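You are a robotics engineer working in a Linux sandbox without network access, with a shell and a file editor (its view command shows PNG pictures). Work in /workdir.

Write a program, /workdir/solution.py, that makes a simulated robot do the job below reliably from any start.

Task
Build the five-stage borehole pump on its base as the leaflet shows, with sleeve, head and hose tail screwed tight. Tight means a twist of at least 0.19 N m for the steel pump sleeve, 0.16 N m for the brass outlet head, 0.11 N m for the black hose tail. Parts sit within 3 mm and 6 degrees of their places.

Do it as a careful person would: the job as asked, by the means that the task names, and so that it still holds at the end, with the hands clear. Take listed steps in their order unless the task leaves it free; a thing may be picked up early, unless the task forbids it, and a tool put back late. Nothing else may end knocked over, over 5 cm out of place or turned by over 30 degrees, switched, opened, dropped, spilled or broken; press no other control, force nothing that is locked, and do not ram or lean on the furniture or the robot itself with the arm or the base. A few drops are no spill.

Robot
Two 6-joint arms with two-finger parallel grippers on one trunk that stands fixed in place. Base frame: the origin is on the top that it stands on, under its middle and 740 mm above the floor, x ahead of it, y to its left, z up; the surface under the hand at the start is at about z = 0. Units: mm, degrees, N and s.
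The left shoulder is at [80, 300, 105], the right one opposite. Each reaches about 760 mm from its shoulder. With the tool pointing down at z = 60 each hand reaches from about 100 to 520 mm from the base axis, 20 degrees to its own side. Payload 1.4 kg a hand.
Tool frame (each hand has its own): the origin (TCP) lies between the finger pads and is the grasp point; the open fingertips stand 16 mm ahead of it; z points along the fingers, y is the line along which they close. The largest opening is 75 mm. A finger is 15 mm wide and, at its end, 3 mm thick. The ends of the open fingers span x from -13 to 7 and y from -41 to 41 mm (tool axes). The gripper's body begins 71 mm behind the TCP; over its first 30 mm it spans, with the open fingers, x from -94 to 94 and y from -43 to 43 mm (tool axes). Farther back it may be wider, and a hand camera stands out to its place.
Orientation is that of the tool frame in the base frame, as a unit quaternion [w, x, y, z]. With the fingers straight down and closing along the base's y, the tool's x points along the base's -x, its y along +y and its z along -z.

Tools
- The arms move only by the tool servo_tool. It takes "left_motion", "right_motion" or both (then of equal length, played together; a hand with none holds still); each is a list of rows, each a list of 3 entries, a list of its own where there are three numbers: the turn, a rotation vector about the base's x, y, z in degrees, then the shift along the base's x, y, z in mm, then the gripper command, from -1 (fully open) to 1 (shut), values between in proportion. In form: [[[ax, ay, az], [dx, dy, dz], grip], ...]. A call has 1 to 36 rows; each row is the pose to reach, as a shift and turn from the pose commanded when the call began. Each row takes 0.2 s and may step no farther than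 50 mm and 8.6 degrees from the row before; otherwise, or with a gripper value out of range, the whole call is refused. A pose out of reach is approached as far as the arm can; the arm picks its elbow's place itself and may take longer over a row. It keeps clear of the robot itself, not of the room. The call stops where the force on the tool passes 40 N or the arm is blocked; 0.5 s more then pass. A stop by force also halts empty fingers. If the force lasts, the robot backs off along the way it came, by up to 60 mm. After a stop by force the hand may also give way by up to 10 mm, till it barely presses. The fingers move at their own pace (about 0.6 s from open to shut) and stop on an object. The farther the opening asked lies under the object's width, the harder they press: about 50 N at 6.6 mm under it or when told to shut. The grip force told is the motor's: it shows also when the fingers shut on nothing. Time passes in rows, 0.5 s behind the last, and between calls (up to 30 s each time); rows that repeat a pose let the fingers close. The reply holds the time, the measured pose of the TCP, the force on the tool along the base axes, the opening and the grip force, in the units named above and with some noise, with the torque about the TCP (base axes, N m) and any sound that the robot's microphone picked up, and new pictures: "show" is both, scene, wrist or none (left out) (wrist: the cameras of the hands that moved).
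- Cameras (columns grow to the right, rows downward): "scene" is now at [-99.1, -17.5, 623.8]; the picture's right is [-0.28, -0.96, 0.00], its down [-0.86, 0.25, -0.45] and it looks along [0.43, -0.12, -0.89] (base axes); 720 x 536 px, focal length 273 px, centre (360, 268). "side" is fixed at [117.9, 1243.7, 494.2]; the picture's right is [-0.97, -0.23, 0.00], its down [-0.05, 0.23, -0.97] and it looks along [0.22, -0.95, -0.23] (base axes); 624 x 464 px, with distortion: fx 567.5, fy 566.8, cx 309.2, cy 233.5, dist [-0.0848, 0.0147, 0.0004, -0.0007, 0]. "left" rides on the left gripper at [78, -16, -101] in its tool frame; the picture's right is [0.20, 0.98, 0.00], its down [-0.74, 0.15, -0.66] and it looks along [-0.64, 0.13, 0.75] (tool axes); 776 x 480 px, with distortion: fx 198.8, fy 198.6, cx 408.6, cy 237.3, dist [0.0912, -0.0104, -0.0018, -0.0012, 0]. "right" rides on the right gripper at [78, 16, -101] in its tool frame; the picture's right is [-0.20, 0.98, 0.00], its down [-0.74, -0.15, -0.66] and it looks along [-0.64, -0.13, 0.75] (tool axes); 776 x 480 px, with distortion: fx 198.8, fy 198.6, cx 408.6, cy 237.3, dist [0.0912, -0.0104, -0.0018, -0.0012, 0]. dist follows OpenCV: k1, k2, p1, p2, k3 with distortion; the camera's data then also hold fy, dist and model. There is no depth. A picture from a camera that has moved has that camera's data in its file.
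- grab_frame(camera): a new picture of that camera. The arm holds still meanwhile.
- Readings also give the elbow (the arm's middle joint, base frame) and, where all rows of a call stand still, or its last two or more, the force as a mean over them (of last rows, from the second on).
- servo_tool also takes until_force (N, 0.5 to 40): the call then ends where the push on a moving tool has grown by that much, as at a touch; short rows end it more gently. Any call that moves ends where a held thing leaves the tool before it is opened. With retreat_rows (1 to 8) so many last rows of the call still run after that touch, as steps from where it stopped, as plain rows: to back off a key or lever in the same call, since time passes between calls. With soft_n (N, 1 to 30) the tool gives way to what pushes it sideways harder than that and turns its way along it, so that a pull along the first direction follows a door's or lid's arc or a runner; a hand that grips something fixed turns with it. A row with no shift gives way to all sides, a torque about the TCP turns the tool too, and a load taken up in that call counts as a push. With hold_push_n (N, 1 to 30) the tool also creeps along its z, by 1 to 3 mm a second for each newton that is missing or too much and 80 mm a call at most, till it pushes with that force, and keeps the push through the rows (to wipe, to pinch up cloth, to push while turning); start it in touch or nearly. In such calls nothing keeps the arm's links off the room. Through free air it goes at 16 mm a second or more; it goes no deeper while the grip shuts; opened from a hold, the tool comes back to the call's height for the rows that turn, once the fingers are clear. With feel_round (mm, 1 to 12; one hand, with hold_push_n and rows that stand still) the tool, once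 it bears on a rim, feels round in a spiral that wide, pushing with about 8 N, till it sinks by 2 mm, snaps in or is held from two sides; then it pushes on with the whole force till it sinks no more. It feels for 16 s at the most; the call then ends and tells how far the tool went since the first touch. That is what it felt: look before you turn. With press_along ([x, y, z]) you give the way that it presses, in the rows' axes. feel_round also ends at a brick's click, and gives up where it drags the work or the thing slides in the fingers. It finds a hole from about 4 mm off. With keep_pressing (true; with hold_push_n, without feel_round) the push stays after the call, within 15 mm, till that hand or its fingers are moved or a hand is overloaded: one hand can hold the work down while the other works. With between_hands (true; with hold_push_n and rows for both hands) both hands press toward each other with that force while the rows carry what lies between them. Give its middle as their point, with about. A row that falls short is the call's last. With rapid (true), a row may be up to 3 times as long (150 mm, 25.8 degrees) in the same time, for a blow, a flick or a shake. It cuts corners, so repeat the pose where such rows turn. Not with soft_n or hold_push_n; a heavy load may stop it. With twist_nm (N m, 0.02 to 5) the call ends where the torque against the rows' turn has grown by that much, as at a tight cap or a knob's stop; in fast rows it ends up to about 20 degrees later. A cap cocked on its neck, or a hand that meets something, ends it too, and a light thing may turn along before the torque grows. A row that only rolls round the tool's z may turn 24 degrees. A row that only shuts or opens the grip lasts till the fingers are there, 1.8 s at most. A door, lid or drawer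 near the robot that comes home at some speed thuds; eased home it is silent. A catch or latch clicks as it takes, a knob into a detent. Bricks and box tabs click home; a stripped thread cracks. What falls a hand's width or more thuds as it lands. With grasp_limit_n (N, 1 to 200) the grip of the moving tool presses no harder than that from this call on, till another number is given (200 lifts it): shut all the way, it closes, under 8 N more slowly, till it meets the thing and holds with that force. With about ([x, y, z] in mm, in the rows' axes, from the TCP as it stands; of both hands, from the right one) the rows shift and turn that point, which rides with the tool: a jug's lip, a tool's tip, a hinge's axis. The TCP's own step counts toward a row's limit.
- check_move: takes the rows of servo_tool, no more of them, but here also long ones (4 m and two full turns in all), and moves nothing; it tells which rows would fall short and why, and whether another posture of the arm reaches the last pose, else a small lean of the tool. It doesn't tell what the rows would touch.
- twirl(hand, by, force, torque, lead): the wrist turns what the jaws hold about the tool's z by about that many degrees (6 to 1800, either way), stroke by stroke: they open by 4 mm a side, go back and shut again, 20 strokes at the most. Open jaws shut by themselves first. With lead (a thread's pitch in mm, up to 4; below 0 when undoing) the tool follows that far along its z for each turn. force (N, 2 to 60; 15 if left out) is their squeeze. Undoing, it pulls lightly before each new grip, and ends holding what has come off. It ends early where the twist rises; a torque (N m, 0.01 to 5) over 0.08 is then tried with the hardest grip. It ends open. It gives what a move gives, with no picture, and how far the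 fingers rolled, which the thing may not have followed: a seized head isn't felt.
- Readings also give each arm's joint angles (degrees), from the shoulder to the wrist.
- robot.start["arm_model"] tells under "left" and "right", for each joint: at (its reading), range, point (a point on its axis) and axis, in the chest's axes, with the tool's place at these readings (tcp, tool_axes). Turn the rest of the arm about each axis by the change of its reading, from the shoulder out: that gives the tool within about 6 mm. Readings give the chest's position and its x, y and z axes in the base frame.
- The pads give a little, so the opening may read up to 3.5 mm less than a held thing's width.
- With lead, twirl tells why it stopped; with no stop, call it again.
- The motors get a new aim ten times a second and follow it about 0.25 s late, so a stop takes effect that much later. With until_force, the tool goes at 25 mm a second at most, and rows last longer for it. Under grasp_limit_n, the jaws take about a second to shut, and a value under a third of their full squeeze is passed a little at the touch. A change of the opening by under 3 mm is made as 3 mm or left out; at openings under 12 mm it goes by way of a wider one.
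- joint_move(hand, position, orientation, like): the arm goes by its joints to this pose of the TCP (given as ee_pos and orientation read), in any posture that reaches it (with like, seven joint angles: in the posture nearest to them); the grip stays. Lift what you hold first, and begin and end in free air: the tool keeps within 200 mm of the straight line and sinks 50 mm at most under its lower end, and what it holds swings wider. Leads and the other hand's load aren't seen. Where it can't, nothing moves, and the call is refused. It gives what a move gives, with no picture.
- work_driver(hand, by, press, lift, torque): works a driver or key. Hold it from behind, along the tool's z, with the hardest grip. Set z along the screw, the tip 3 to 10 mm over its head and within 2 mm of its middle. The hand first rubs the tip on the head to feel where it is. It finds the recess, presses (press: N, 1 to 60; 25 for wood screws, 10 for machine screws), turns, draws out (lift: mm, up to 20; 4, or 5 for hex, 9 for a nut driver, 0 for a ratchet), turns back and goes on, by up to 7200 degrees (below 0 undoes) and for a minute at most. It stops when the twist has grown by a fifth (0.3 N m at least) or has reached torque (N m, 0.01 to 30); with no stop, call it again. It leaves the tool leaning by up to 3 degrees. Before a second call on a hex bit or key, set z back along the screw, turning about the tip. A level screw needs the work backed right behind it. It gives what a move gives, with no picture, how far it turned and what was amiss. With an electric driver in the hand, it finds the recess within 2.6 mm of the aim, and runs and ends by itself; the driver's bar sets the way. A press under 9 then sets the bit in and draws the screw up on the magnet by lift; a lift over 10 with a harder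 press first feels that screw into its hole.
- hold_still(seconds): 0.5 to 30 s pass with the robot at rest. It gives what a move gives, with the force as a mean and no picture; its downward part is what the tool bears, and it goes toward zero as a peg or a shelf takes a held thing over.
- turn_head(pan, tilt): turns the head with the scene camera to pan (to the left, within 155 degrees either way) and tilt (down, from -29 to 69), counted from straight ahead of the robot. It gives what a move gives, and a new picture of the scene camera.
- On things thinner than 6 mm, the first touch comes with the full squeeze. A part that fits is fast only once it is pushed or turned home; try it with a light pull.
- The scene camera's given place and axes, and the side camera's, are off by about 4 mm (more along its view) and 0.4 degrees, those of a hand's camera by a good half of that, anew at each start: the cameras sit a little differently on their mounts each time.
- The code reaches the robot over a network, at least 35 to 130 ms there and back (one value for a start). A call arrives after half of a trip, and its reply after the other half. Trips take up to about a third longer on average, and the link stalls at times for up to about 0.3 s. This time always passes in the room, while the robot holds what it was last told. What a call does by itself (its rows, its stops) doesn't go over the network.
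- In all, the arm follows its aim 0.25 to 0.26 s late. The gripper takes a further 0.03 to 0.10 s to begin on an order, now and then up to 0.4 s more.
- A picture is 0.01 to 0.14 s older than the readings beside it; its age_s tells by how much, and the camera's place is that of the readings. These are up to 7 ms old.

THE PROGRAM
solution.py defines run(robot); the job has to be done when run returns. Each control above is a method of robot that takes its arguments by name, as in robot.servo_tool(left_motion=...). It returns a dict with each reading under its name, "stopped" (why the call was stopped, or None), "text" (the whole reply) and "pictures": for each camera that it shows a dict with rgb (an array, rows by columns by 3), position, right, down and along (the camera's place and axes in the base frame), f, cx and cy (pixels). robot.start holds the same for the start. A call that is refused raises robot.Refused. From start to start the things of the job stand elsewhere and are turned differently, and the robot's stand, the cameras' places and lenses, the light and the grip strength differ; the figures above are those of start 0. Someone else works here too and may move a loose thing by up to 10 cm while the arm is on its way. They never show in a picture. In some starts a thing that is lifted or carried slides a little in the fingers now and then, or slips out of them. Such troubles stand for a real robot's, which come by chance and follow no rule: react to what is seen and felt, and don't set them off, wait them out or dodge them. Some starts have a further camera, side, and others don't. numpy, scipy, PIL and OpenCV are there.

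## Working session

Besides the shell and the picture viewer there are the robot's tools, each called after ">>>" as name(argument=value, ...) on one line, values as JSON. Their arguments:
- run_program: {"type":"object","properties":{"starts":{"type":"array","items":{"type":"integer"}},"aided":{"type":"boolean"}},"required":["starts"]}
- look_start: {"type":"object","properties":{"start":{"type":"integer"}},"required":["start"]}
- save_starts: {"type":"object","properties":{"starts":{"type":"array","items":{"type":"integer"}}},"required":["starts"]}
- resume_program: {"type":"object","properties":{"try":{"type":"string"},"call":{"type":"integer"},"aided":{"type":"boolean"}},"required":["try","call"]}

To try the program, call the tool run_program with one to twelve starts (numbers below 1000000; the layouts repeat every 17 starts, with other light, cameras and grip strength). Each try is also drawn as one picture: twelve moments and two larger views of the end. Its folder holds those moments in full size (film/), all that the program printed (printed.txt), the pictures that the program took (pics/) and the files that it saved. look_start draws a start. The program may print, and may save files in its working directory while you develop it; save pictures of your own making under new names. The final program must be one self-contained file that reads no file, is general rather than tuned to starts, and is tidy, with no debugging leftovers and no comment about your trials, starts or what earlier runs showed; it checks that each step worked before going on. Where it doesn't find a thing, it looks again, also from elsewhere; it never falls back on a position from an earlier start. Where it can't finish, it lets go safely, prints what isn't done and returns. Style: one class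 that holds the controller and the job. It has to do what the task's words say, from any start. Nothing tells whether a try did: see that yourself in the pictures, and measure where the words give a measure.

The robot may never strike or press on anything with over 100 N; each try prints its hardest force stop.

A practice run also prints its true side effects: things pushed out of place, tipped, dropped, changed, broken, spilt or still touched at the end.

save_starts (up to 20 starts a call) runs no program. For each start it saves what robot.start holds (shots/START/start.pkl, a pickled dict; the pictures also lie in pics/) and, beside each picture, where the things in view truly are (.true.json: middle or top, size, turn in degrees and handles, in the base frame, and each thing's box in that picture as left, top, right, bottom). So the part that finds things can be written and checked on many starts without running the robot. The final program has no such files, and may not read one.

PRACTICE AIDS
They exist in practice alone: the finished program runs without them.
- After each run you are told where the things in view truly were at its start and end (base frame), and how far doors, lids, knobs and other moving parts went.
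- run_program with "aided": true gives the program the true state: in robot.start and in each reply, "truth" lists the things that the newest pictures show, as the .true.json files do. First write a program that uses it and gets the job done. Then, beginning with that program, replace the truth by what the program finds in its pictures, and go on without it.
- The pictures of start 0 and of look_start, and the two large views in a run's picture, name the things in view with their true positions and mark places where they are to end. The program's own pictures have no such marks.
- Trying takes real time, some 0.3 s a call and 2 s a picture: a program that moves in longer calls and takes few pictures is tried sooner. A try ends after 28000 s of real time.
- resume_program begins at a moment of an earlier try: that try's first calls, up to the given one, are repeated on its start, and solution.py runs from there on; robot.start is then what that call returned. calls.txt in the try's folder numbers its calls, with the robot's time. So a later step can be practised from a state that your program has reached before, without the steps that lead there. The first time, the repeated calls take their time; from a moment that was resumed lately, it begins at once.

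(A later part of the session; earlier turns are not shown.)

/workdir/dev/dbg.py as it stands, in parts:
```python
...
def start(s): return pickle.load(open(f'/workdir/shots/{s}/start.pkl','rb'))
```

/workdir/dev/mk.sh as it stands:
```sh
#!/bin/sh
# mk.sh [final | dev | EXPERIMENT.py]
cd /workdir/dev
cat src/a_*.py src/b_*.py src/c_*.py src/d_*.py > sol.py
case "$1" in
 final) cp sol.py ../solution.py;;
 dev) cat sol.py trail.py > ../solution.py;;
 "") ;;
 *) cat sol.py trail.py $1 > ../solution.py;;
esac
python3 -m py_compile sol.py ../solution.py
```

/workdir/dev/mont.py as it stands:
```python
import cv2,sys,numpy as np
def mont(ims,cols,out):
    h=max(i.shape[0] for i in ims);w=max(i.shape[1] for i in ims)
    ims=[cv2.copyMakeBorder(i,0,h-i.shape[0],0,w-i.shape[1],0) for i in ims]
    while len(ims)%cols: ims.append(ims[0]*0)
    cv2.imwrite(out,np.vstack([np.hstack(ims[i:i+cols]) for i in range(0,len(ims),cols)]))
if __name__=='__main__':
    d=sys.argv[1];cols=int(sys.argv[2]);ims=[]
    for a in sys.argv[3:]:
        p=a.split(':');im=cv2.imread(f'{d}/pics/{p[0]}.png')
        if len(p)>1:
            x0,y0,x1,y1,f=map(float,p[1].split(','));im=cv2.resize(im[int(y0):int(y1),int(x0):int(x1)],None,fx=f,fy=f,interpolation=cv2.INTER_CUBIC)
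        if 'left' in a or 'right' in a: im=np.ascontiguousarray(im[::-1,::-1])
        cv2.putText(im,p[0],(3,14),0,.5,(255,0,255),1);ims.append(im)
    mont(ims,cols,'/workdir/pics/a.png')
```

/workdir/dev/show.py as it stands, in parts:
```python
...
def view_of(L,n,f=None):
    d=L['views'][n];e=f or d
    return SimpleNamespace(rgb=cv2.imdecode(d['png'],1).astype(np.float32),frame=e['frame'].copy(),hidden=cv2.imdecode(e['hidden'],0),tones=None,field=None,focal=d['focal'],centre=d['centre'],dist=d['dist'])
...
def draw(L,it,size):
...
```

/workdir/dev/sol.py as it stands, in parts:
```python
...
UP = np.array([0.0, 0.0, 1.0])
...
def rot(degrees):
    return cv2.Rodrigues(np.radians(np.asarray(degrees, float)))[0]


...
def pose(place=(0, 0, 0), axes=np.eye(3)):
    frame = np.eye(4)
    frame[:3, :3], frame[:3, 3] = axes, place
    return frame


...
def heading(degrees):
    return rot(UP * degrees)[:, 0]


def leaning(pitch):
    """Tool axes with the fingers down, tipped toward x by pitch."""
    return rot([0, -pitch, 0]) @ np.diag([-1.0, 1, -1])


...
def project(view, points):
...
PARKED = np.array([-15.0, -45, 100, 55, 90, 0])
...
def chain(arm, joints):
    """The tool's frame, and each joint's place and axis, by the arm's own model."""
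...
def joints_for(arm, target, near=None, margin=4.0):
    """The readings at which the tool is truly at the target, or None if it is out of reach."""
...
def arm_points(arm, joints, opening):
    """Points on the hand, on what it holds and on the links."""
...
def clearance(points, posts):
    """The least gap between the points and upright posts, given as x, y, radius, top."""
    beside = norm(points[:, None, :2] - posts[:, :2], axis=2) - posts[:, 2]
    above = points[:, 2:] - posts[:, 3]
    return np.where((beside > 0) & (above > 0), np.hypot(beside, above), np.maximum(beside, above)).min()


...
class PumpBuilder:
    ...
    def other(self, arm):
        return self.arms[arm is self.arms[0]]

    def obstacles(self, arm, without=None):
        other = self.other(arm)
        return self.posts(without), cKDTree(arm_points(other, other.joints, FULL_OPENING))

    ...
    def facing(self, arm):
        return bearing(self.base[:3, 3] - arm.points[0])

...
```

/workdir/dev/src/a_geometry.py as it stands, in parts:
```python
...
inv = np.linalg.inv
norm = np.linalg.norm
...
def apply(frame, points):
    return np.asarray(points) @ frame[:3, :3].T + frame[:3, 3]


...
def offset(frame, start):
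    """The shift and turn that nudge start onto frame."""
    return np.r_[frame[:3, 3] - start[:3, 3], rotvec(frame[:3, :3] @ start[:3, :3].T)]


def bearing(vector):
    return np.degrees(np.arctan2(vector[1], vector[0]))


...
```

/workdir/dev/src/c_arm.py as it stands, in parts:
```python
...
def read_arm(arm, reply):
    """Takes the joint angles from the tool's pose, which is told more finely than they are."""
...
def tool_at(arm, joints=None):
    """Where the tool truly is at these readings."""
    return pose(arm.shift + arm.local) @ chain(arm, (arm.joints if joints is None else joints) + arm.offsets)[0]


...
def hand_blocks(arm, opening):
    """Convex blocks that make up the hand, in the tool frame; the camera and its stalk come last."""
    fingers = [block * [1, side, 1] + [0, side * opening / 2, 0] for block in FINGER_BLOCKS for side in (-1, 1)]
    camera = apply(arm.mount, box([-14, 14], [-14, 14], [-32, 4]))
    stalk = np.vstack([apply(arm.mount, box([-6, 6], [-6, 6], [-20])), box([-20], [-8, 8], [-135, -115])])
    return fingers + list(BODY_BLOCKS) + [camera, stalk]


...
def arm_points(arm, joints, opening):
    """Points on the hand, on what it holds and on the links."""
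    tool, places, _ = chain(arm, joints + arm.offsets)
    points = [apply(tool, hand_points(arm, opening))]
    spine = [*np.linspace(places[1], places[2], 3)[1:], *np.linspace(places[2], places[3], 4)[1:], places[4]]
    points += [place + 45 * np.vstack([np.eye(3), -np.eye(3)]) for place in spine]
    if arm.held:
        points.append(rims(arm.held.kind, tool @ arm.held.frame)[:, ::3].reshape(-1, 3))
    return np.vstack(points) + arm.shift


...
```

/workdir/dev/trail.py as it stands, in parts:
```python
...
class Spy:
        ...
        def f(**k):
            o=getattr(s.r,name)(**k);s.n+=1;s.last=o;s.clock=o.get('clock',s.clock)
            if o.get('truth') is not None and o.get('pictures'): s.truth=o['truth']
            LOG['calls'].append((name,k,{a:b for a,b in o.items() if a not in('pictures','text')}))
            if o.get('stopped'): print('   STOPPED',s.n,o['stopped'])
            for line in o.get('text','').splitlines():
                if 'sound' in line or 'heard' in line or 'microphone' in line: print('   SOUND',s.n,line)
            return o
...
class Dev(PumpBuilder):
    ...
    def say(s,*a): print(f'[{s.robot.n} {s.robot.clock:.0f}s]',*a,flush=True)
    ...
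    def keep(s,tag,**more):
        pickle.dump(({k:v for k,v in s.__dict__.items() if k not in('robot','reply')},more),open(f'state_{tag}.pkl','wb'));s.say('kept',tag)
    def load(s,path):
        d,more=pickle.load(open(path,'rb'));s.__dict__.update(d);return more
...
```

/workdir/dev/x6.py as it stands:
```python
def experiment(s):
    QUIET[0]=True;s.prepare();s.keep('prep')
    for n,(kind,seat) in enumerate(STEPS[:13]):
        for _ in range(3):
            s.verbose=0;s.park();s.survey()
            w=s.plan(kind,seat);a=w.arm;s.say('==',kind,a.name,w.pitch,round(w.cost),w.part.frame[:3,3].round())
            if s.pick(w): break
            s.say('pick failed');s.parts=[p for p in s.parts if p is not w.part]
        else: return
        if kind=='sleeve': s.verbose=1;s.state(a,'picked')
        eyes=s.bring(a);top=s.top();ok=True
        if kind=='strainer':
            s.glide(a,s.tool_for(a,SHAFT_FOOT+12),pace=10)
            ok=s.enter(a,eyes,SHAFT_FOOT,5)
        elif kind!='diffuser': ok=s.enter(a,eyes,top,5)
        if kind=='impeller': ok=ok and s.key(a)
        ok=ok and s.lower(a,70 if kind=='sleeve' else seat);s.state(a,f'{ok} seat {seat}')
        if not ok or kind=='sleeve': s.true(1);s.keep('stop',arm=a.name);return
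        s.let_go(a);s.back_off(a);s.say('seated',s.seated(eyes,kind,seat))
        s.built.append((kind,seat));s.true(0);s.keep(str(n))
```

```bash
cd /workdir/dev
cat > t24.py <<'E'
import pickle
from sol import *
np.set_printoptions(precision=1,suppress=True,linewidth=200)
st=pickle.load(open('../shots/0/start.pkl','rb'))
s=PumpBuilder(SimpleNamespace(start=st))
d,_=pickle.load(open('../runs/014_start0/state_prep.pkl','rb'));s.__dict__.update(d)
for arm in s.arms:
    print(arm.points, arm.joints)
    print(chain(arm,PARKED)[1])
    back, level, pitch, swing=150,170,30,0
    toward=s.facing(arm)
    j=joints_for(arm,pose(s.base[:3,3]-back*heading(toward)+UP*level,rot(UP*toward)@leaning(pitch)))
    print(j,chain(arm,j)[1])
    P=arm_points(arm,j,75);posts,other=s.obstacles(arm)
    print([round(clearance(P,p[None])) for p in posts],P[:,2].min(),other.query(P)[0].min())
E
OMP_NUM_THREADS=1 python3 t24.py
```

```text
[[ 60.  300.   64. ]
 [ 80.  299.8 104.9]
 [190.4 298.7 344.8]
 [442.3 296.3 357.4]
 [481.6 296.  283.3]
 [442.1 296.  248.1]] [-14.5 -44.9 100.2  55.2  92.   -0.1]
[[  60.   300.    64. ]
 [  79.3  305.2  104.9]
 [-101.   256.8  291.6]
 [  59.6  299.8  481.3]
 [ 139.8  321.4  493.1]
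 [ 158.8  326.5  443.9]]
[ 45.2 -12.2 107.5  54.7  90.   -0. ] [[ 60.  300.   64. ]
 [ 74.1 285.8 104.9]
 [ 34.6 325.4 363. ]
 [210.5 148.6 400.2]
 [260.8  98.2 355.8]
 [249.1 109.9 305.5]]
[24, 320, 146, 761, 745, 729, 713, 697, 681, 665, 649, 633, 618, 603, 589, 575, 562, 549, 537, 526, 515, 506, 497, 488, 475, 469, 626, 642, 658, 674, 925, 606, 685, 701, 717, 733, 750, 766, 782, 798, 815, 831, 848, 866, 883, 901, 316, 250, 400, 354, 368, 382, 247, 258, 270, 282, 295, 309, 323, 337, 214, 221, 201, 197, 195, 194, 196, 199, 203, 161, 164, 129, 142, 126, 114, 106, 102, 101, 105, 135, 288, 262, 272, 147, 360, 417, 195, 525, 184, 464, 148, 405, 250, 376] 153.77301401224284 301.7482760275302
[[  60.  -300.    64. ]
 [  80.  -299.8  104.9]
 [ 193.  -298.7  343.5]
 [ 444.3 -296.3  364.6]
 [ 483.  -296.   290.2]
 [ 443.1 -295.9  255.3]] [-14.1 -44.9 100.2  55.3  91.   -0.3]
[[  60.  -300.    64. ]
 [  79.3 -305.2  104.9]
 [-101.  -256.8  291.6]
 [  59.6 -299.8  481.2]
 [ 139.8 -321.4  493. ]
 [ 158.8 -326.5  443.8]]
[ 42.1 -17.  111.   56.   90.   -0. ] [[  60.  -300.    64. ]
 [  74.8 -286.6  104.9]
 [  17.7 -338.2  357.4]
 [ 202.1 -171.6  400. ]
 [ 255.  -123.9  355.7]
 [ 242.7 -135.   305.4]]
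[340, 21, 152, 935, 917, 899, 881, 864, 847, 830, 813, 797, 781, 765, 750, 735, 719, 704, 689, 674, 658, 643, 628, 613, 593, 579, 502, 511, 521, 532, 757, 487, 538, 550, 563, 576, 590, 605, 620, 635, 651, 667, 684, 701, 718, 734, 441, 253, 252, 227, 233, 240, 233, 226, 221, 217, 215, 215, 216, 218, 252, 242, 337, 324, 311, 298, 285, 272, 260, 161, 164, 129, 142, 104, 101, 101, 104, 111, 122, 207, 452, 226, 143, 296, 187, 230, 371, 330, 261, 277, 257, 570, 151, 224] 153.7693220533177 327.31038734319577
```

```bash
cd /workdir/dev; python3 - <<'E'
import re
p='src/c_arm.py';t=open(p).read()
t=t.replace("    spine = [*np.linspace(places[1], places[2], 3)[1:], *np.linspace(places[2], places[3], 4)[1:], places[4]]\n","    spine = [*np.linspace(places[2], places[3], 4), places[4]]\n")
open(p,'w').write(t)
p='x6.py';t=open(p).read()
t=t.replace("s.keep('prep')","s.keep('prep');s.say([(len(a.sights),a.offsets.round(1)) for a in s.arms])")
open(p,'w').write(t)
E
./mk.sh x6.py; OMP_NUM_THREADS=1 python3 t24.py | grep -o '^\[[0-9]*, [0-9]*, [0-9]*'
```

```text
[92, 320, 146
[340, 77, 152
```

>>> run_program(starts=[10,0,4,2], aided=true)

```text
start 10: the program ran to its end; ended at 629 s after 355 calls; force stops 0; side effects: none; picture: runs/015_start10/film.png
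truly, at the start (base frame, mm): strainer ring middle [432.0, 223.0, 15.0], turned 180.0 degrees; orange stage impeller middle [194.0, -96.0, 9.0], turned -2.0 degrees; grey diffuser middle [375.0, -97.0, 10.0], turned 55.0 degrees; orange stage impeller middle [345.0, 168.0, 9.0], turned 151.0 degrees; grey diffuser middle [502.0, -70.0, 10.0], turned -82.0 degrees; orange stage impeller middle [291.0, 71.0, 9.0], turned -180.0 degrees; grey diffuser middle [468.0, 46.0, 10.0], turned 12.0 degrees; orange stage impeller middle [186.0, 212.0, 9.0], turned -156.0 degrees; grey diffuser middle [475.0, 130.0, 10.0], turned -27.0 degrees; orange stage impeller middle [269.0, 282.0, 9.0], turned -29.0 degrees; grey diffuser middle [308.0, -234.0, 10.0], turned 123.0 degrees; white bearing spider middle [408.0, 489.0, 6.0], turned -94.0 degrees; red check valve middle [626.0, -147.0, 13.0], turned -6.0 degrees; steel pump sleeve middle [582.0, 451.0, 30.0], turned -86.0 degrees; brass outlet head middle [556.0, -321.0, 19.0], turned -81.0 degrees; black hose tail middle [438.0, -273.0, 23.0], turned 122.0 degrees
truly, at the end (base frame, mm): strainer ring middle [370.0, 81.0, 47.0], turned 156.0 degrees; orange stage impeller middle [370.0, 80.0, 100.0], turned 30.0 degrees; grey diffuser middle [371.0, 80.0, 101.0], turned 71.0 degrees; orange stage impeller middle [370.0, 80.0, 138.0], turned -150.0 degrees; grey diffuser middle [371.0, 80.0, 120.0], turned -62.0 degrees; orange stage impeller middle [370.0, 80.0, 157.0], turned 153.0 degrees; grey diffuser middle [371.0, 80.0, 139.0], turned 28.0 degrees; orange stage impeller middle [370.0, 80.0, 119.0], turned -150.0 degrees; grey diffuser middle [475.0, 130.0, 10.0], turned -27.0 degrees; orange stage impeller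 middle [370.0, 80.0, 81.0], turned -90.0 degrees; grey diffuser middle [370.0, 80.0, 82.0], turned 162.0 degrees; white bearing spider middle [408.0, 489.0, 6.0], turned -94.0 degrees; red check valve middle [626.0, -147.0, 13.0], turned -6.0 degrees; steel pump sleeve middle [582.0, 451.0, 30.0], turned -86.0 degrees; brass outlet head middle [556.0, -321.0, 19.0], turned -81.0 degrees; black hose tail middle [438.0, -273.0, 23.0], turned 122.0 degrees

start 0: the program ran to its end; ended at 543 s after 311 calls; force stops 0; side effects: none; picture: runs/015_start0/film.png
truly, at the start (base frame, mm): strainer ring middle [620.0, 354.0, 15.0], turned -159.0 degrees; orange stage impeller middle [477.0, -60.0, 9.0], turned 16.0 degrees; grey diffuser middle [241.0, -212.0, 10.0], turned -24.0 degrees; orange stage impeller middle [331.0, 183.0, 9.0], turned 170.0 degrees; grey diffuser middle [384.0, -138.0, 10.0], turned -103.0 degrees; orange stage impeller middle [370.0, 257.0, 9.0], turned 167.0 degrees; grey diffuser middle [352.0, -476.0, 10.0], turned 175.0 degrees; orange stage impeller middle [376.0, 111.0, 9.0], turned -81.0 degrees; grey diffuser middle [408.0, -392.0, 10.0], turned -75.0 degrees; orange stage impeller middle [299.0, 82.0, 9.0], turned -155.0 degrees; grey diffuser middle [466.0, -256.0, 10.0], turned 17.0 degrees; white bearing spider middle [515.0, 268.0, 6.0], turned -93.0 degrees; red check valve middle [322.0, -351.0, 13.0], turned -140.0 degrees; steel pump sleeve middle [240.0, -19.0, 30.0], turned -163.0 degrees; brass outlet head middle [466.0, 57.0, 19.0], turned -85.0 degrees; black hose tail middle [215.0, -310.0, 23.0], turned -154.0 degrees
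truly, at the end (base frame, mm): strainer ring middle [369.0, -20.0, 47.0], turned 140.0 degrees; orange stage impeller middle [477.0, -60.0, 9.0], turned 16.0 degrees; grey diffuser middle [370.0, -19.0, 139.0], turned 28.0 degrees; orange stage impeller middle [370.0, -20.0, 81.0], turned 148.0 degrees; grey diffuser middle [384.0, -138.0, 10.0], turned -103.0 degrees; orange stage impeller middle [370.0, -20.0, 119.0], turned 149.0 degrees; grey diffuser middle [370.0, -20.0, 82.0], turned -112.0 degrees; orange stage impeller middle [370.0, -20.0, 138.0], turned -91.0 degrees; grey diffuser middle [371.0, -20.0, 101.0], turned -14.0 degrees; orange stage impeller middle [370.0, -20.0, 100.0], turned -151.0 degrees; grey diffuser middle [370.0, -19.0, 120.0], turned 59.0 degrees; white bearing spider middle [515.0, 268.0, 6.0], turned -93.0 degrees; red check valve middle [322.0, -351.0, 13.0], turned -140.0 degrees; steel pump sleeve middle [240.0, -19.0, 30.0], turned -163.0 degrees; brass outlet head middle [466.0, 57.0, 19.0], turned -85.0 degrees; black hose tail middle [215.0, -310.0, 23.0], turned -154.0 degrees

start 4: the program ran to its end; ended at 487 s after 255 calls; force stops 0; side effects: none; picture: runs/015_start4/film.png
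truly, at the start (base frame, mm): strainer ring middle [409.0, 316.0, 15.0], turned -162.0 degrees; orange stage impeller middle [578.0, 189.0, 9.0], turned -116.0 degrees; grey diffuser middle [217.0, -202.0, 10.0], turned 84.0 degrees; orange stage impeller middle [180.0, 165.0, 9.0], turned 54.0 degrees; grey diffuser middle [273.0, -349.0, 10.0], turned 25.0 degrees; orange stage impeller middle [296.0, 116.0, 9.0], turned 118.0 degrees; grey diffuser middle [414.0, -220.0, 10.0], turned 155.0 degrees; orange stage impeller middle [374.0, 198.0, 9.0], turned -33.0 degrees; grey diffuser middle [473.0, -93.0, 10.0], turned 120.0 degrees; orange stage impeller middle [407.0, 126.0, 9.0], turned 164.0 degrees; grey diffuser middle [408.0, -475.0, 10.0], turned 143.0 degrees; white bearing spider middle [285.0, -21.0, 6.0], turned -96.0 degrees; red check valve middle [162.0, -434.0, 13.0], turned 41.0 degrees; steel pump sleeve middle [398.0, 28.0, 64.0], turned -76.0 degrees; brass outlet head middle [444.0, -318.0, 19.0], turned 27.0 degrees; black hose tail middle [497.0, -464.0, 23.0], turned -48.0 degrees
truly, at the end (base frame, mm): strainer ring middle [370.0, -120.0, 47.0], turned 52.0 degrees; orange stage impeller middle [578.0, 189.0, 9.0], turned -116.0 degrees; grey diffuser middle [217.0, -202.0, 10.0], turned 84.0 degrees; orange stage impeller middle [370.0, -120.0, 100.0], turned 30.0 degrees; grey diffuser middle [370.0, -120.0, 82.0], turned 84.0 degrees; orange stage impeller middle [370.0, -120.0, 81.0], turned 88.0 degrees; grey diffuser middle [414.0, -220.0, 10.0], turned 155.0 degrees; orange stage impeller middle [370.0, -120.0, 119.0], turned -36.0 degrees; grey diffuser middle [473.0, -93.0, 10.0], turned 120.0 degrees; orange stage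 impeller middle [407.0, 126.0, 9.0], turned 164.0 degrees; grey diffuser middle [371.0, -120.0, 101.0], turned -157.0 degrees; white bearing spider middle [285.0, -21.0, 6.0], turned -96.0 degrees; red check valve middle [162.0, -434.0, 13.0], turned 41.0 degrees; steel pump sleeve middle [398.0, 28.0, 64.0], turned -78.0 degrees; brass outlet head middle [444.0, -318.0, 19.0], turned 27.0 degrees; black hose tail middle [497.0, -464.0, 23.0], turned -48.0 degrees

start 2: the program ran to its end; ended at 569 s after 300 calls; force stops 0; side effects: none; picture: runs/015_start2/film.png
truly, at the start (base frame, mm): strainer ring middle [576.0, 360.0, 15.0], turned 161.0 degrees; orange stage impeller middle [291.0, 51.0, 9.0], turned 86.0 degrees; grey diffuser middle [133.0, -34.0, 10.0], turned 129.0 degrees; orange stage impeller middle [239.0, 161.0, 9.0], turned -136.0 degrees; grey diffuser middle [220.0, 22.0, 10.0], turned 4.0 degrees; orange stage impeller middle [447.0, 434.0, 9.0], turned -129.0 degrees; grey diffuser middle [269.0, -322.0, 10.0], turned -27.0 degrees; orange stage impeller middle [165.0, 228.0, 9.0], turned -177.0 degrees; grey diffuser middle [401.0, -176.0, 10.0], turned -44.0 degrees; orange stage impeller middle [355.0, 341.0, 9.0], turned 2.0 degrees; grey diffuser middle [467.0, -441.0, 10.0], turned -140.0 degrees; white bearing spider middle [438.0, 235.0, 6.0], turned -152.0 degrees; red check valve middle [345.0, -99.0, 13.0], turned 158.0 degrees; steel pump sleeve middle [456.0, 92.0, 30.0], turned 29.0 degrees; brass outlet head middle [498.0, -126.0, 19.0], turned -112.0 degrees; black hose tail middle [492.0, -233.0, 23.0], turned -129.0 degrees
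truly, at the end (base frame, mm): strainer ring middle [370.0, -20.0, 47.0], turned 143.0 degrees; orange stage impeller middle [370.0, -20.0, 100.0], turned 90.0 degrees; grey diffuser middle [133.0, -34.0, 10.0], turned 129.0 degrees; orange stage impeller middle [232.0, 155.0, 9.0], turned -133.0 degrees; grey diffuser middle [370.0, -20.0, 82.0], turned -13.0 degrees; orange stage impeller middle [370.0, -20.0, 119.0], turned 150.0 degrees; grey diffuser middle [269.0, -322.0, 10.0], turned -27.0 degrees; orange stage impeller middle [165.0, 228.0, 9.0], turned -177.0 degrees; grey diffuser middle [371.0, -20.0, 101.0], turned -21.0 degrees; orange stage impeller middle [370.0, -20.0, 81.0], turned -30.0 degrees; grey diffuser middle [371.0, -20.0, 120.0], turned -77.0 degrees; white bearing spider middle [438.0, 235.0, 6.0], turned -152.0 degrees; red check valve middle [345.0, -99.0, 13.0], turned 158.0 degrees; steel pump sleeve middle [456.0, 92.0, 30.0], turned 29.0 degrees; brass outlet head middle [498.0, -126.0, 19.0], turned -112.0 degrees; black hose tail middle [492.0, -233.0, 23.0], turned -129.0 degrees
```

```bash
cd /workdir; for s in 10 0 4 2; do echo "--- $s"; grep -v "sight True" runs/015_start$s/out.txt | grep -v kept | cut -c1-170 | tail -22; done
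```

```text
--- 10
[265 468s] == impeller left 40 54 [356. 172.   0.]
[293 515s] True seat 127.4 l [  0.2  -0.5 128. ] tilt [-0.7  0.3] F [ 0.5 -1.3  3.9] [0.02 0.05 0.03] o 15.4
[297 518s] seated [-0.12 -0.06  0.95  0.32 -0.84 -0.  ]
[297 518s] TRUE [('impe', [370.0, 80.0], [129.0, 148.0], -153.0, 0)]
[300 527s] == diffuser left 36 69 [479.  50.   0.]
[317 559s] True seat 127.4 l [  2.3  -0.4 127.1] tilt [-0.5  0. ] F [-1.7 -0.5  6.1] [0.09 0.11 0.04] o 52.6
[321 562s] seated [ 0.52  0.21  1.36  0.49  0.62 -0.  ]
[321 562s] TRUE [('diff', [371.0, 80.0], [129.0, 148.0], 28.0, 0)]
[324 573s] == impeller left 40 64 [298.  74.   0.]
[348 616s] True seat 146.4 l [ -0.5  -1.  146.5] tilt [-0.5 -0.2] F [-1.  -1.   2.8] [0.01 0.01 0.05] o 15.7
[352 620s] seated [-0.65 -0.26  0.28 -0.02 -1.46 -0.  ]
[352 620s] TRUE [('impe', [370.0, 80.0], [148.0, 167.0], 153.0, 0)]
Traceback (most recent call last):
  File "solution.py", line 1266, in run
    try: experiment(d) if 'experiment' in globals() else d.build()
         ~~~~~~~~~~^^^
  File "solution.py", line 1283, in experiment
    w=s.plan(kind,seat);a=w.arm;s.say('==',kind,a.name,w.pitch,round(w.cost),w.part.frame[:3,3].round())
                          ^^^^^
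AttributeError: 'NoneType' object has no attribute 'arm'

real 728 cpu 174
--- 0
[230 398s] == diffuser right 42 22 [ 468. -253.    0.]
[247 430s] True seat 108.4 r [  1.4   0.6 107.3] tilt [-0.3 -0.2] F [-1.4  0.3  6.4] [0.07 0.2  0.03] o 53.1
[251 434s] seated [ 0.36  0.52  1.57 -0.42 -0.    0.  ]
[251 434s] TRUE [('diff', [370.0, -19.0], [110.0, 129.0], 59.0, 0)]
[254 443s] == impeller left 40 21 [381. 118.   0.]
[280 486s] True seat 127.4 l [  0.3  -0.4 128.3] tilt [-0.5  0.1] F [1.6 0.4 0.1] [-0.01  0.04 -0.01] o 15.8
[284 489s] seated [-0.28 -0.27  0.45 -0.09 -0.77  0.  ]
[284 489s] TRUE [('impe', [370.0, -20.0], [129.0, 148.0], -94.0, 0)]
[287 499s] == diffuser right 42 26 [ 243. -208.    0.]
[304 530s] True seat 127.4 r [  1.5   0.2 127.1] tilt [-0.5  0.2] F [-0.7 -1.2  4.4] [ 0.02  0.1  -0.02] o 53.1
[308 534s] seated [ 0.11  0.64  0.88 -0.13  0.36  0.  ]
[308 534s] TRUE [('diff', [370.0, -19.0], [129.0, 148.0], 28.0, 0)]
Traceback (most recent call last):
  File "solution.py", line 1266, in run
    try: experiment(d) if 'experiment' in globals() else d.build()
         ~~~~~~~~~~^^^
  File "solution.py", line 1283, in experiment
    w=s.plan(kind,seat);a=w.arm;s.say('==',kind,a.name,w.pitch,round(w.cost),w.part.frame[:3,3].round())
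                          ^^^^^
AttributeError: 'NoneType' object has no attribute 'arm'

real 622 cpu 143
--- 4
[157 300s] TRUE [('impe', [370.0, -120.0], [91.0, 110.0], 28.0, 0)]
[160 309s] == diffuser right 42 20 [ 416. -473.    0.]
[180 346s] True seat 89.4 r [ 1.1 -0.4 88.7] tilt [-0.2  0. ] F [-2.6  0.2  5.1] [-0.09  0.18 -0.01] o 52.8
[184 350s] seated [ 0.38  0.2   1.29 -0.4   0.32  0.  ]
[184 350s] TRUE [('diff', [371.0, -120.0], [91.0, 110.0], -157.0, 0)]
[187 358s] == impeller left 40 22 [378. 198.   0.]
[214 408s] True seat 108.4 l [ -1.7  -2.3 108.7] tilt [-0.1  0.2] F [-0.1 -1.4  2.6] [ 0.   -0.01  0.  ] o 15.5
[218 411s] seated [ 0.02 -0.05  1.34 -0.93 -0.87 -0.  ]
[218 411s] TRUE [('impe', [370.0, -120.0], [110.0, 129.0], -36.0, 0)]
[221 420s] == diffuser right 42 26 [ 223. -200.    0.]
[224 429s] GLIDE FAILED
[231 440s] GLIDE FAILED
[231 440s] pick failed
[233 443s] == diffuser right 42 26 [ 223. -200.    0.]
[236 453s] GLIDE FAILED
[243 464s] GLIDE FAILED
[243 464s] pick failed
[245 467s] == diffuser right 42 26 [ 223. -200.    0.]
[248 476s] GLIDE FAILED
[255 487s] GLIDE FAILED
[255 487s] pick failed
real 517 cpu 124
--- 2
[176 329s] True seat 89.4 r [ 1.6 -0.3 89.6] tilt [-0.7  0.2] F [-0.9  0.5  5.1] [-0.01  0.18 -0.01] o 52.7
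[180 333s] seated [ 0.66 -0.27  1.26 -0.28  0.25  0.  ]
[180 333s] TRUE [('diff', [371.0, -20.0], [91.0, 110.0], -21.0, 0)]
[183 341s] == impeller left 40 21 [437. 432.   0.]
[218 406s] True seat 108.4 l [ -1.2   0.5 107.6] tilt [0.3 0.2] F [-3.  -0.7  7. ] [0.04 0.06 0.  ] o 15.4
[222 410s] seated [-0.57 -0.2   0.75 -0.26 -0.27  0.  ]
[222 410s] TRUE [('impe', [370.0, -20.0], [110.0, 129.0], 147.0, 0)]
[225 419s] == diffuser right 42 21 [ 461. -437.    0.]
[244 456s] True seat 108.4 r [  2.    0.6 107.5] tilt [-0.6 -0.2] F [-2.  -0.1  5.4] [0.01 0.16 0.  ] o 52.7
[248 460s] seated [ 0.54 -0.09  1.35 -0.34  0.34  0.  ]
[248 460s] TRUE [('diff', [371.0, -20.0], [110.0, 129.0], -77.0, 0)]
[251 469s] == impeller left 40 22 [234. 160.   0.]
[261 488s] pick failed
[263 491s] == impeller left 40 23 [232. 154.   0.]
   STOPPED 271 stopped in row 5 (left hand): the held thing left the tool; the commanded pose is now the measured one
[271 508s] GLIDE FAILED
[279 518s]   sight False [-1.6 -1.6 -3.1] held [13.9  0.  21.7] -39.9
[282 522s]   sight False [-1.5 -3.2 -2.5] held [13.9 -0.  21.7] -39.8
[285 525s]   sight False [-1.6 -3.6 -2.2] held [13.9  0.  21.7] -39.6
[299 569s] False seat 127.4 l [  9.5   1.1 158.5] tilt [-2.5 -0.3] F [ 2.6 -0.   1.9] [0.01 0.04 0.05] o 0.0
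[300 569s] TRUE [('diff', [371.0, -20.0], [110.0, 129.0], -77.0, 0)]
real 610 cpu 140
```

```bash
cd /workdir/dev; cat > t25.py <<'E'
import pickle
from sol import *
st=pickle.load(open('../shots/0/start.pkl','rb'))
s=PumpBuilder(SimpleNamespace(start=st));a=s.arms[0]
for D in (320,350,385,445,490,520):
  print('D',D)
  for z in (60,100,150,180,200,220,240,260,280,320):
    row=[]
    for sw in (0,20,32,45):
        ok=[p for p in range(0,125,3) if joints_for(a,pose(a.points[0]*[1,1,0]+[D,0,z],rot(UP*sw)@leaning(p))) is not None]
        row.append(f'{min(ok):3d}-{max(ok):3d}' if ok else '   -   ')
    print('  ',z,row)
E
OMP_NUM_THREADS=1 python3 t25.py; grep -A8 "^\[251" ../runs/015_start2/out.txt | head -5; python3 - <<'E'
import pickle
L=pickle.load(open('/workdir/runs/015_start2/log.pkl','rb')) if 0 else None
E
```

```text
D 320
   60 ['  0- 72', '  0- 78', '  0- 84', '  0- 87']
   100 ['  0- 81', '  0- 84', '  0- 90', '  0- 90']
   150 ['  3- 90', '  3- 93', '  3- 96', '  3- 93']
   180 ['  9- 96', '  9- 99', '  9- 99', '  9- 93']
   200 [' 12-102', ' 12-105', ' 15-102', ' 18- 96']
   220 [' 18-105', ' 18-108', ' 18-102', ' 24- 96']
   240 [' 21-111', ' 21-111', ' 24-105', ' 30- 99']
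   260 [' 24-117', ' 27-114', ' 30-108', ' 36- 99']
   280 [' 30-123', ' 30-117', ' 33-111', ' 42- 99']
   320 [' 36-123', ' 39-123', ' 42-114', ' 51-102']
D 350
   60 ['  0- 81', '  0- 84', '  0- 87', '  0- 87']
   100 ['  0- 87', '  0- 90', '  0- 90', '  0- 90']
   150 ['  6- 96', '  6- 99', '  6- 96', '  6- 93']
   180 [' 12-105', ' 12-102', ' 12- 99', ' 12- 96']
   200 [' 15-108', ' 15-105', ' 15-102', ' 18- 96']
   220 [' 18-111', ' 18-108', ' 21-102', ' 24- 99']
   240 [' 21-114', ' 24-111', ' 24-105', ' 30- 99']
   260 [' 27-117', ' 27-114', ' 30-108', ' 36- 99']
   280 [' 30-120', ' 30-117', ' 33-111', ' 42-102']
   320 [' 39-123', ' 39-120', ' 42-114', ' 51-105']
D 385
   60 ['  0- 84', '  0- 87', '  0- 87', '  0- 87']
   100 ['  0- 90', '  0- 90', '  0- 90', '  0- 90']
   150 ['  9- 99', '  9- 99', '  9- 96', '  9- 93']
   180 [' 12-102', ' 15-102', ' 15- 99', ' 18- 96']
   200 [' 18-105', ' 18-105', ' 18-102', ' 21- 96']
   220 [' 21-108', ' 21-108', ' 24-105', ' 27- 99']
   240 [' 24-111', ' 24-111', ' 27-105', ' 33- 99']
   260 [' 27-114', ' 30-111', ' 33-108', ' 36-102']
   280 [' 33-117', ' 33-114', ' 36-111', ' 42-105']
   320 [' 39-123', ' 42-120', ' 45-114', ' 51-108']
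D 445
   60 ['  3- 87', '  3- 87', '  3- 90', '  0- 90']
   100 ['  9- 93', '  9- 93', '  9- 93', '  9- 93']
   150 [' 15- 99', ' 15- 99', ' 18- 99', ' 18- 96']
   180 [' 21-105', ' 21-102', ' 21-102', ' 24- 99']
   200 [' 24-105', ' 24-105', ' 27-102', ' 30- 99']
   220 [' 27-108', ' 27-108', ' 30-105', ' 33-102']
   240 [' 30-111', ' 30-111', ' 33-108', ' 39-102']
   260 [' 33-114', ' 36-114', ' 36-108', ' 42-105']
   280 [' 36-117', ' 39-114', ' 42-111', ' 48-105']
   320 [' 45-123', ' 45-120', ' 48-117', ' 57-111']
D 490
   60 [' 12- 90', ' 12- 90', ' 12- 93', ' 12- 93']
   100 [' 15- 96', ' 15- 96', ' 18- 96', ' 18- 96']
   150 [' 21-102', ' 24-102', ' 24- 99', ' 27- 99']
   180 [' 27-105', ' 27-105', ' 30-102', ' 33- 99']
   200 [' 30-108', ' 30-108', ' 33-105', ' 36-102']
   220 [' 33-111', ' 33-108', ' 36-108', ' 42-102']
   240 [' 36-114', ' 39-111', ' 39-108', ' 45-105']
   260 [' 39-114', ' 42-114', ' 45-111', ' 51-108']
   280 [' 42-117', ' 45-117', ' 48-114', ' 54-108']
   320 [' 51-123', ' 54-120', ' 57-117', ' 63-111']
D 520
   60 [' 18- 93', ' 18- 93', ' 18- 93', ' 21- 93']
   100 [' 21- 96', ' 24- 96', ' 24- 96', ' 27- 96']
   150 [' 27-102', ' 30-102', ' 30-102', ' 36- 99']
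   180 [' 33-105', ' 33-105', ' 36-105', ' 42-102']
   200 [' 36-108', ' 36-108', ' 39-105', ' 45-102']
   220 [' 39-111', ' 39-111', ' 42-108', ' 48-105']
   240 [' 42-114', ' 42-114', ' 45-111', ' 51-108']
   260 [' 45-117', ' 48-114', ' 51-114', ' 57-108']
   280 [' 48-120', ' 51-117', ' 54-114', ' 60-111']
   320 [' 54-123', ' 57-123', ' 60-120', ' 69-114']
[251 469s] == impeller left 40 22 [234. 160.   0.]
[261 488s] pick failed
[263 491s] == impeller left 40 23 [232. 154.   0.]
   STOPPED 271 stopped in row 5 (left hand): the held thing left the tool; the commanded pose is now the measured one
[271 508s] GLIDE FAILED
```

```bash
cd /workdir/dev; cat > lst.py <<'E'
"""lst.py RUN FROMCALL TOCALL : calls, views and finds"""
import sys
from show import *
import __main__
L=load(sys.argv[1]);a,b=int(sys.argv[2]),int(sys.argv[3])
for n in range(a,min(b,len(L['calls']))+1):
    name,k,o=L['calls'][n-1]
    if name=='servo_tool':
        for h in('left','right'):
            if h+'_motion' in k: print(n,h[0],len(k[h+'_motion']),'g',round(k[h+'_motion'][-1][2],2),o[h+'_ee_pos'],[round(x,1) for x in o[h+'_joint angles'] ],'F',o[h+'_force'],o[h+'_moment'],'o',o[h+'_opening'],o['stopped'] or '')
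    elif name!='grab_frame': print(n,name,k)
    for i,v in enumerate(L['views']):
        if v['call']==n:
            print(n,'view',i,v['cam'],' | '.join(f"f{j} {'fing' if f['model'].fixed is not None else f['model'].shown[-1][0][:5]} {f['res'].score:.2f} {offset(f['res'].frame,f['prior'])[:5].round(1)}" for j,f in enumerate(L['finds']) if f['view']==i))
E
OMP_NUM_THREADS=1 python3 lst.py 015_start2 251 272; OMP_NUM_THREADS=1 python3 lst.py 015_start4 221 231
```

```text
251 view 93 scene 
252 l 14 g -1.0 [232.7, 149.8, 72.7] [49.7, -38.7, 0.0, 149.2, 29.8, 108.3, 24.9] F [-0.6, 0.5, 0.2] [0.01, 0.02, 0.0] o 74.5 
253 view 94 left f133 impel 0.78 [-2.4  1.7 -0.5  0.1 -0.3]
254 l 5 g 0.03 [228.1, 153.0, 45.6] [50.2, -38.6, 0.0, 155.3, 24.1, 108.5, 25.0] F [0.6, 3.1, 15.9] [0.64, 2.08, -0.29] o 36.5 
255 l 6 g 0.03 [226.3, 150.9, 43.2] [50.2, -38.0, 0.0, 155.4, 23.7, 107.4, 24.4] F [1.2, 3.9, 23.5] [1.04, 3.33, -0.59] o 36.5 
256 l 5 g 0.03 [226.6, 150.2, 44.3] [50.2, -38.3, 0.0, 155.4, 23.6, 107.2, 24.3] F [0.8, 3.8, 21.0] [0.9, 2.91, -0.46] o 36.5 
257 l 5 g 0.03 [226.5, 149.9, 44.0] [50.2, -38.1, 0.0, 155.4, 23.5, 107.2, 24.3] F [0.7, 4.1, 19.9] [0.83, 2.79, -0.49] o 36.5 
258 l 5 g 0.03 [227.1, 149.7, 44.6] [49.9, -38.1, 0.0, 155.3, 23.5, 106.9, 24.1] F [-0.1, 1.2, 12.0] [0.57, 1.69, -0.27] o 36.5 
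259 l 3 g 1.0 [226.7, 150.4, 46.3] [49.2, -37.9, 0.0, 154.4, 24.7, 105.7, 23.4] F [-0.5, -0.2, -1.3] [0.01, -0.01, 0.0] o 0.0 
260 l 3 g -1.0 [226.5, 150.3, 49.0] [48.7, -37.9, 0.0, 153.7, 25.5, 104.8, 22.7] F [-0.5, -0.3, -1.2] [-0.04, -0.04, 0.01] o 75.1 
261 l 4 g -1.0 [229.1, 151.5, 81.6] [49.7, -40.3, 0.0, 147.8, 32.6, 107.6, 24.3] F [0.2, 0.1, -0.4] [-0.04, -0.03, -0.04] o 75.1 
262 l 13 g -1.0 [263.3, 353.6, 359.9] [-14.9, -44.3, 0.0, 98.8, 55.8, 89.8, -0.1] F [1.4, -0.5, -1.5] [-0.02, 0.03, 0.07] o 75.1 
263 view 95 scene 
264 l 14 g -1.0 [229.8, 143.4, 74.4] [51.4, -37.7, 0.0, 148.3, 30.3, 108.7, 26.2] F [0.8, 0.6, 1.3] [0.01, 0.01, -0.04] o 75.1 
265 view 96 left f134 impel 0.79 [-1.7  0.8 -0.2 -0.  -0.2]
266 l 5 g 0.03 [229.0, 145.5, 41.7] [51.9, -36.2, 0.0, 155.5, 21.8, 109.9, 26.8] F [0.8, 0.3, 0.5] [0.01, 0.02, -0.04] o 37.0 
267 l 4 g 0.03 [229.5, 143.8, 38.1] [52.3, -36.2, 0.0, 156.8, 19.6, 110.1, 26.9] F [-0.1, -0.5, 0.6] [0.03, 0.01, -0.03] o 37.0 
268 l 2 g 0.03 [229.7, 144.1, 37.1] [52.2, -36.0, 0.0, 156.8, 19.5, 110.0, 27.0] F [-0.4, -0.8, 0.6] [0.06, 0.01, -0.02] o 37.0 
269 l 2 g 0.03 [228.4, 144.9, 35.7] [52.3, -36.0, 0.0, 157.1, 19.6, 110.1, 27.0] F [0.8, -0.6, 1.5] [0.0, 0.04, 0.01] o 37.0 
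270 l 3 g 1.0 [229.8, 145.7, 35.6] [51.9, -35.9, 0.0, 157.1, 19.4, 110.1, 26.8] F [-0.5, 0.5, -0.6] [-0.03, -0.01, 0.06] o 15.7 
271 l 5 g 1.0 [229.3, 145.8, 50.6] [52.1, -37.3, 0.0, 153.9, 24.1, 110.1, 26.9] F [0.4, 0.0, -1.8] [0.0, -0.02, -0.03] o 0.0 stopped in row 5 (left hand): the held thing left the tool; the commanded pose is now the measured one
272 l 4 g 1.0 [227.3, 146.1, 73.7] [52.3, -38.9, 0.0, 149.1, 30.7, 110.1, 27.1] F [1.0, 0.0, -0.5] [-0.05, 0.01, -0.05] o 0.0 
221 view 81 scene 
222 r 13 g -1.0 [211.0, -195.4, 63.4] [55.0, -43.8, 0.0, 150.9, 44.6, 122.9, 46.8] F [0.1, -0.1, 0.8] [-0.03, 0.05, 0.03] o 74.6 
223 view 82 right f111 diffu 0.48 [ 0.5 -1.  -0.9  0.2  0.6]
224 r 5 g -0.97 [210.4, -197.6, 47.7] [54.6, -43.9, 0.0, 154.5, 41.1, 122.9, 46.8] F [-1.1, 0.1, 0.5] [-0.01, -0.02, 0.01] o 74.6 
225 r 9 g -0.97 [211.5, -196.2, 48.2] [54.6, -43.9, 0.0, 154.5, 40.6, 122.9, 46.6] F [-0.4, 0.1, 1.3] [0.0, 0.03, -0.03] o 74.6 
226 r 8 g -0.97 [211.4, -196.3, 47.7] [54.6, -43.6, 0.0, 154.4, 40.6, 122.9, 46.6] F [-0.6, 0.7, 0.5] [0.0, -0.01, -0.04] o 74.6 
227 r 8 g -0.97 [211.8, -195.6, 47.8] [54.5, -43.5, 0.0, 154.4, 40.3, 122.8, 46.6] F [-1.4, 0.9, 1.0] [0.0, 0.02, -0.01] o 74.6 
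228 r 8 g -0.97 [211.5, -196.1, 47.7] [54.5, -43.6, 0.0, 154.4, 40.5, 122.8, 46.6] F [-0.8, 0.5, 1.0] [-0.01, 0.0, 0.04] o 74.6 
229 r 3 g 1.0 [210.5, -196.4, 66.9] [54.7, -44.2, 0.0, 150.2, 45.5, 122.7, 46.5] F [0.6, 0.2, -0.8] [0.0, 0.03, 0.0] o 0.0 
230 r 3 g -1.0 [209.3, -196.8, 85.7] [55.0, -44.3, 0.0, 145.8, 50.3, 122.7, 46.6] F [0.3, -2.1, -1.1] [0.02, 0.0, 0.01] o 74.9 
231 r 4 g -1.0 [211.0, -197.1, 86.3] [54.0, -44.2, 0.0, 145.7, 49.9, 122.2, 46.2] F [-0.3, 0.6, 0.3] [0.0, -0.03, -0.03] o 74.9 
```

```bash
cd /workdir/dev; cat > t26.py <<'E'
from show import *
from mont import mont
L=load('015_start2')
st=pickle.load(open('../shots/2/start.pkl','rb'))
s=PumpBuilder(SimpleNamespace(start=st))
d,_=pickle.load(open('../runs/015_start2/state_6.pkl','rb'));s.__dict__.update(d)
a=s.arms[0]
for n in(254,255,270):
    read_arm(a,L['calls'][n-1][2]);T=tool_at(a);print(n,T[:3,3],np.degrees(np.arccos(-T[2,2])),bearing(T[:3,2]),'cam',(T@a.mount)[:3,3],'low',apply(T,hand_blocks(a,36)[-2])[:,2].min())
print(a.offsets,a.shift)
v=view_of(L,95)
im=v.rgb[...,::-1].astype(np.uint8)
p=project(v,np.array([[60,300,0.]]))[0].astype(int);print(p)
w=im[max(p[1]-110,0):p[1]+60,p[0]-60:p[0]+130]
st0=cv2.imread('../shots/2/pics/000_side.png') 
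print(None if st0 is None else st0.shape)
mont([cv2.resize(w,None,fx=3,fy=3,interpolation=cv2.INTER_CUBIC),draw(L,'w96',510)],2,'/workdir/pics/a.png')
E
OMP_NUM_THREADS=1 python3 t26.py
```

```text
254 [225.31 164.08  35.38] 39.359804141724815 -20.20273191789598 cam [102.57 192.29  64.7 ] low 48.58136231812904
255 [223.5  162.07  33.07] 38.67703100511843 -21.455980041597844 cam [101.67 192.52  63.91] low 47.76891177207173
270 [227.28 157.18  25.33] 40.21211079119058 -19.87204117471663 cam [103.9  184.41  52.84] low 36.675012698716124
[-0.52  0.21  0.55  3.   -0.25 -1.78] [ 4.99 -1.84  0.  ]
[180 420]
(464, 624, 3)
```

View /workdir/pics/a.png

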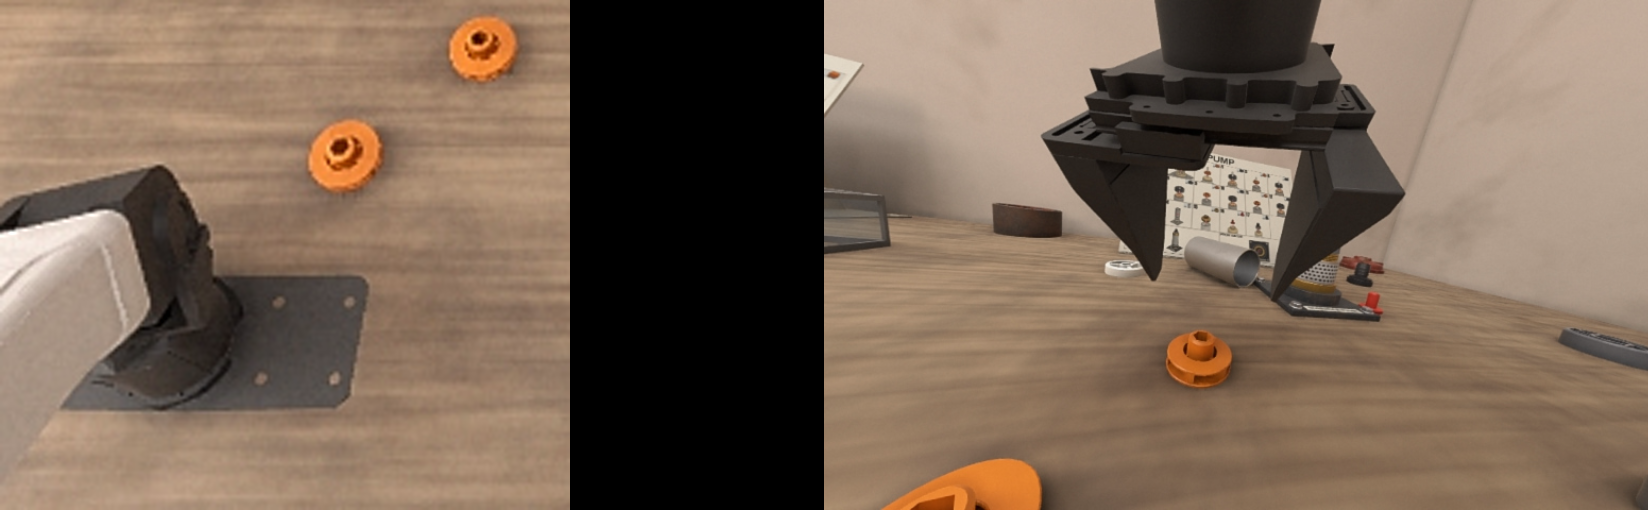

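```bash
cd /workdir/dev; cat > t27.py <<'E'
from show import *
import glob
rows=[]
for run in glob.glob('../runs/015_start*')+glob.glob('../runs/013_start*'):
    n=run.split('start')[1]
    try: d,_=pickle.load(open(run+'/state_prep.pkl','rb'))
    except Exception as e: continue
    L=pickle.load(open(run+'/log.pkl','rb'))
    for i,(name,k,o) in enumerate(L['calls']):
        if name!='servo_tool': continue
        for a in d['arms']:
            if a.name+'_motion' in k and k[a.name+'_motion'][-1][2]<.9:
                read_arm(a,o);T=tool_at(a);c=(T@a.mount)[:3,3]
                if c[2]<75:
                    F,M=a.force,a.moment;r=np.cross(F,M)/max(F@F,1)*1000
                    rows.append((c[2],run[8:],i+1,a.name[0],c.round(),round(np.degrees(np.arccos(-T[2,2]))),F,round(norm(M),2),(inv(T@a.mount)[:3,:3]@(T[:3,3]+r-c)).round() if norm(F)>5 else ''))
rows.sort(key=lambda r:r[0])
for r in rows[:22]+[r for r in rows[22:] if r[7]>.4]: print(*r[1:])
E
OMP_NUM_THREADS=1 python3 t27.py
```

```text
015_start4 42 l [449. 235.  31.] 50 [-1.1 -0.3  1. ] 0.04 
015_start4 43 l [448. 235.  34.] 50 [-1.8  0.3 -0.2] 0.06 
013_start10 36 l [309. 234.  37.] 47 [0.4 0.8 1.4] 0.05 
015_start4 41 l [450. 236.  40.] 50 [-0.2  0.   1. ] 0.05 
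015_start10 245 r [ 390. -117.   41.] 41 [0.1 0.6 0.1] 0.02 
015_start4 101 r [ 177. -269.   42.] 41 [-0.2 -0.6  0.4] 0.02 
015_start0 291 r [ 118. -167.   43.] 41 [-0.1  0.8  1. ] 0.05 
015_start4 166 r [ 309. -397.   43.] 42 [-0.1 -0.8  0.7] 0.03 
015_start10 107 r [ 190. -242.   43.] 41 [ 0.2 -0.5  1.2] 0.02 
015_start2 231 r [ 343. -380.   43.] 42 [0.1 0.3 0.7] 0.0 
015_start0 38 l [499. 319.  43.] 43 [ 0.  -0.3  0. ] 0.05 
015_start0 179 r [ 290. -330.   44.] 42 [ 0.2 -0.1  1.1] 0.03 
015_start0 234 r [ 339. -237.   44.] 42 [ 0.  -0.4  1.2] 0.07 
015_start0 39 l [499. 319.  44.] 44 [-1.5  0.1 -0.1] 0.05 
015_start2 162 r [ 267. -203.   44.] 41 [-0.1 -0.9  1. ] 0.08 
015_start10 181 l [292.  -9.  45.] 42 [ 0.1 -0.6  1.8] 0.06 
013_start10 35 l [308. 234.  45.] 47 [ 0.4 -0.1  0.9] 0.05 
015_start0 117 r [ 244. -395.   45.] 41 [-0.4 -0.6  1.4] 0.04 
015_start2 106 r [136. -81.  47.] 42 [-0.1  0.   1.4] 0.03 
015_start4 191 l [249. 229.  47.] 40 [-0.6  0.2  1.2] 0.03 
015_start2 105 r [136. -81.  47.] 42 [-0.2  1.   1.7] 0.02 
015_start0 204 l [244. 268.  47.] 40 [-0.4 -0.4  0.7] 0.02 
015_start2 255 l [102. 193.  64.] 39 [ 1.2  3.9 23.5] 3.54 [ 13. -33. -16.]
015_start2 257 l [102. 192.  65.] 39 [ 0.7  4.1 19.9] 2.95 [ 10. -36. -13.]
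015_start2 256 l [102. 192.  65.] 39 [ 0.8  3.8 21. ] 3.08 [ 12. -34. -12.]
015_start2 254 l [103. 192.  65.] 39 [ 0.6  3.1 15.9] 2.2 [ 14. -32.  -3.]
015_start2 258 l [103. 192.  65.] 39 [-0.1  1.2 12. ] 1.8 [ 16. -38. -16.]
```

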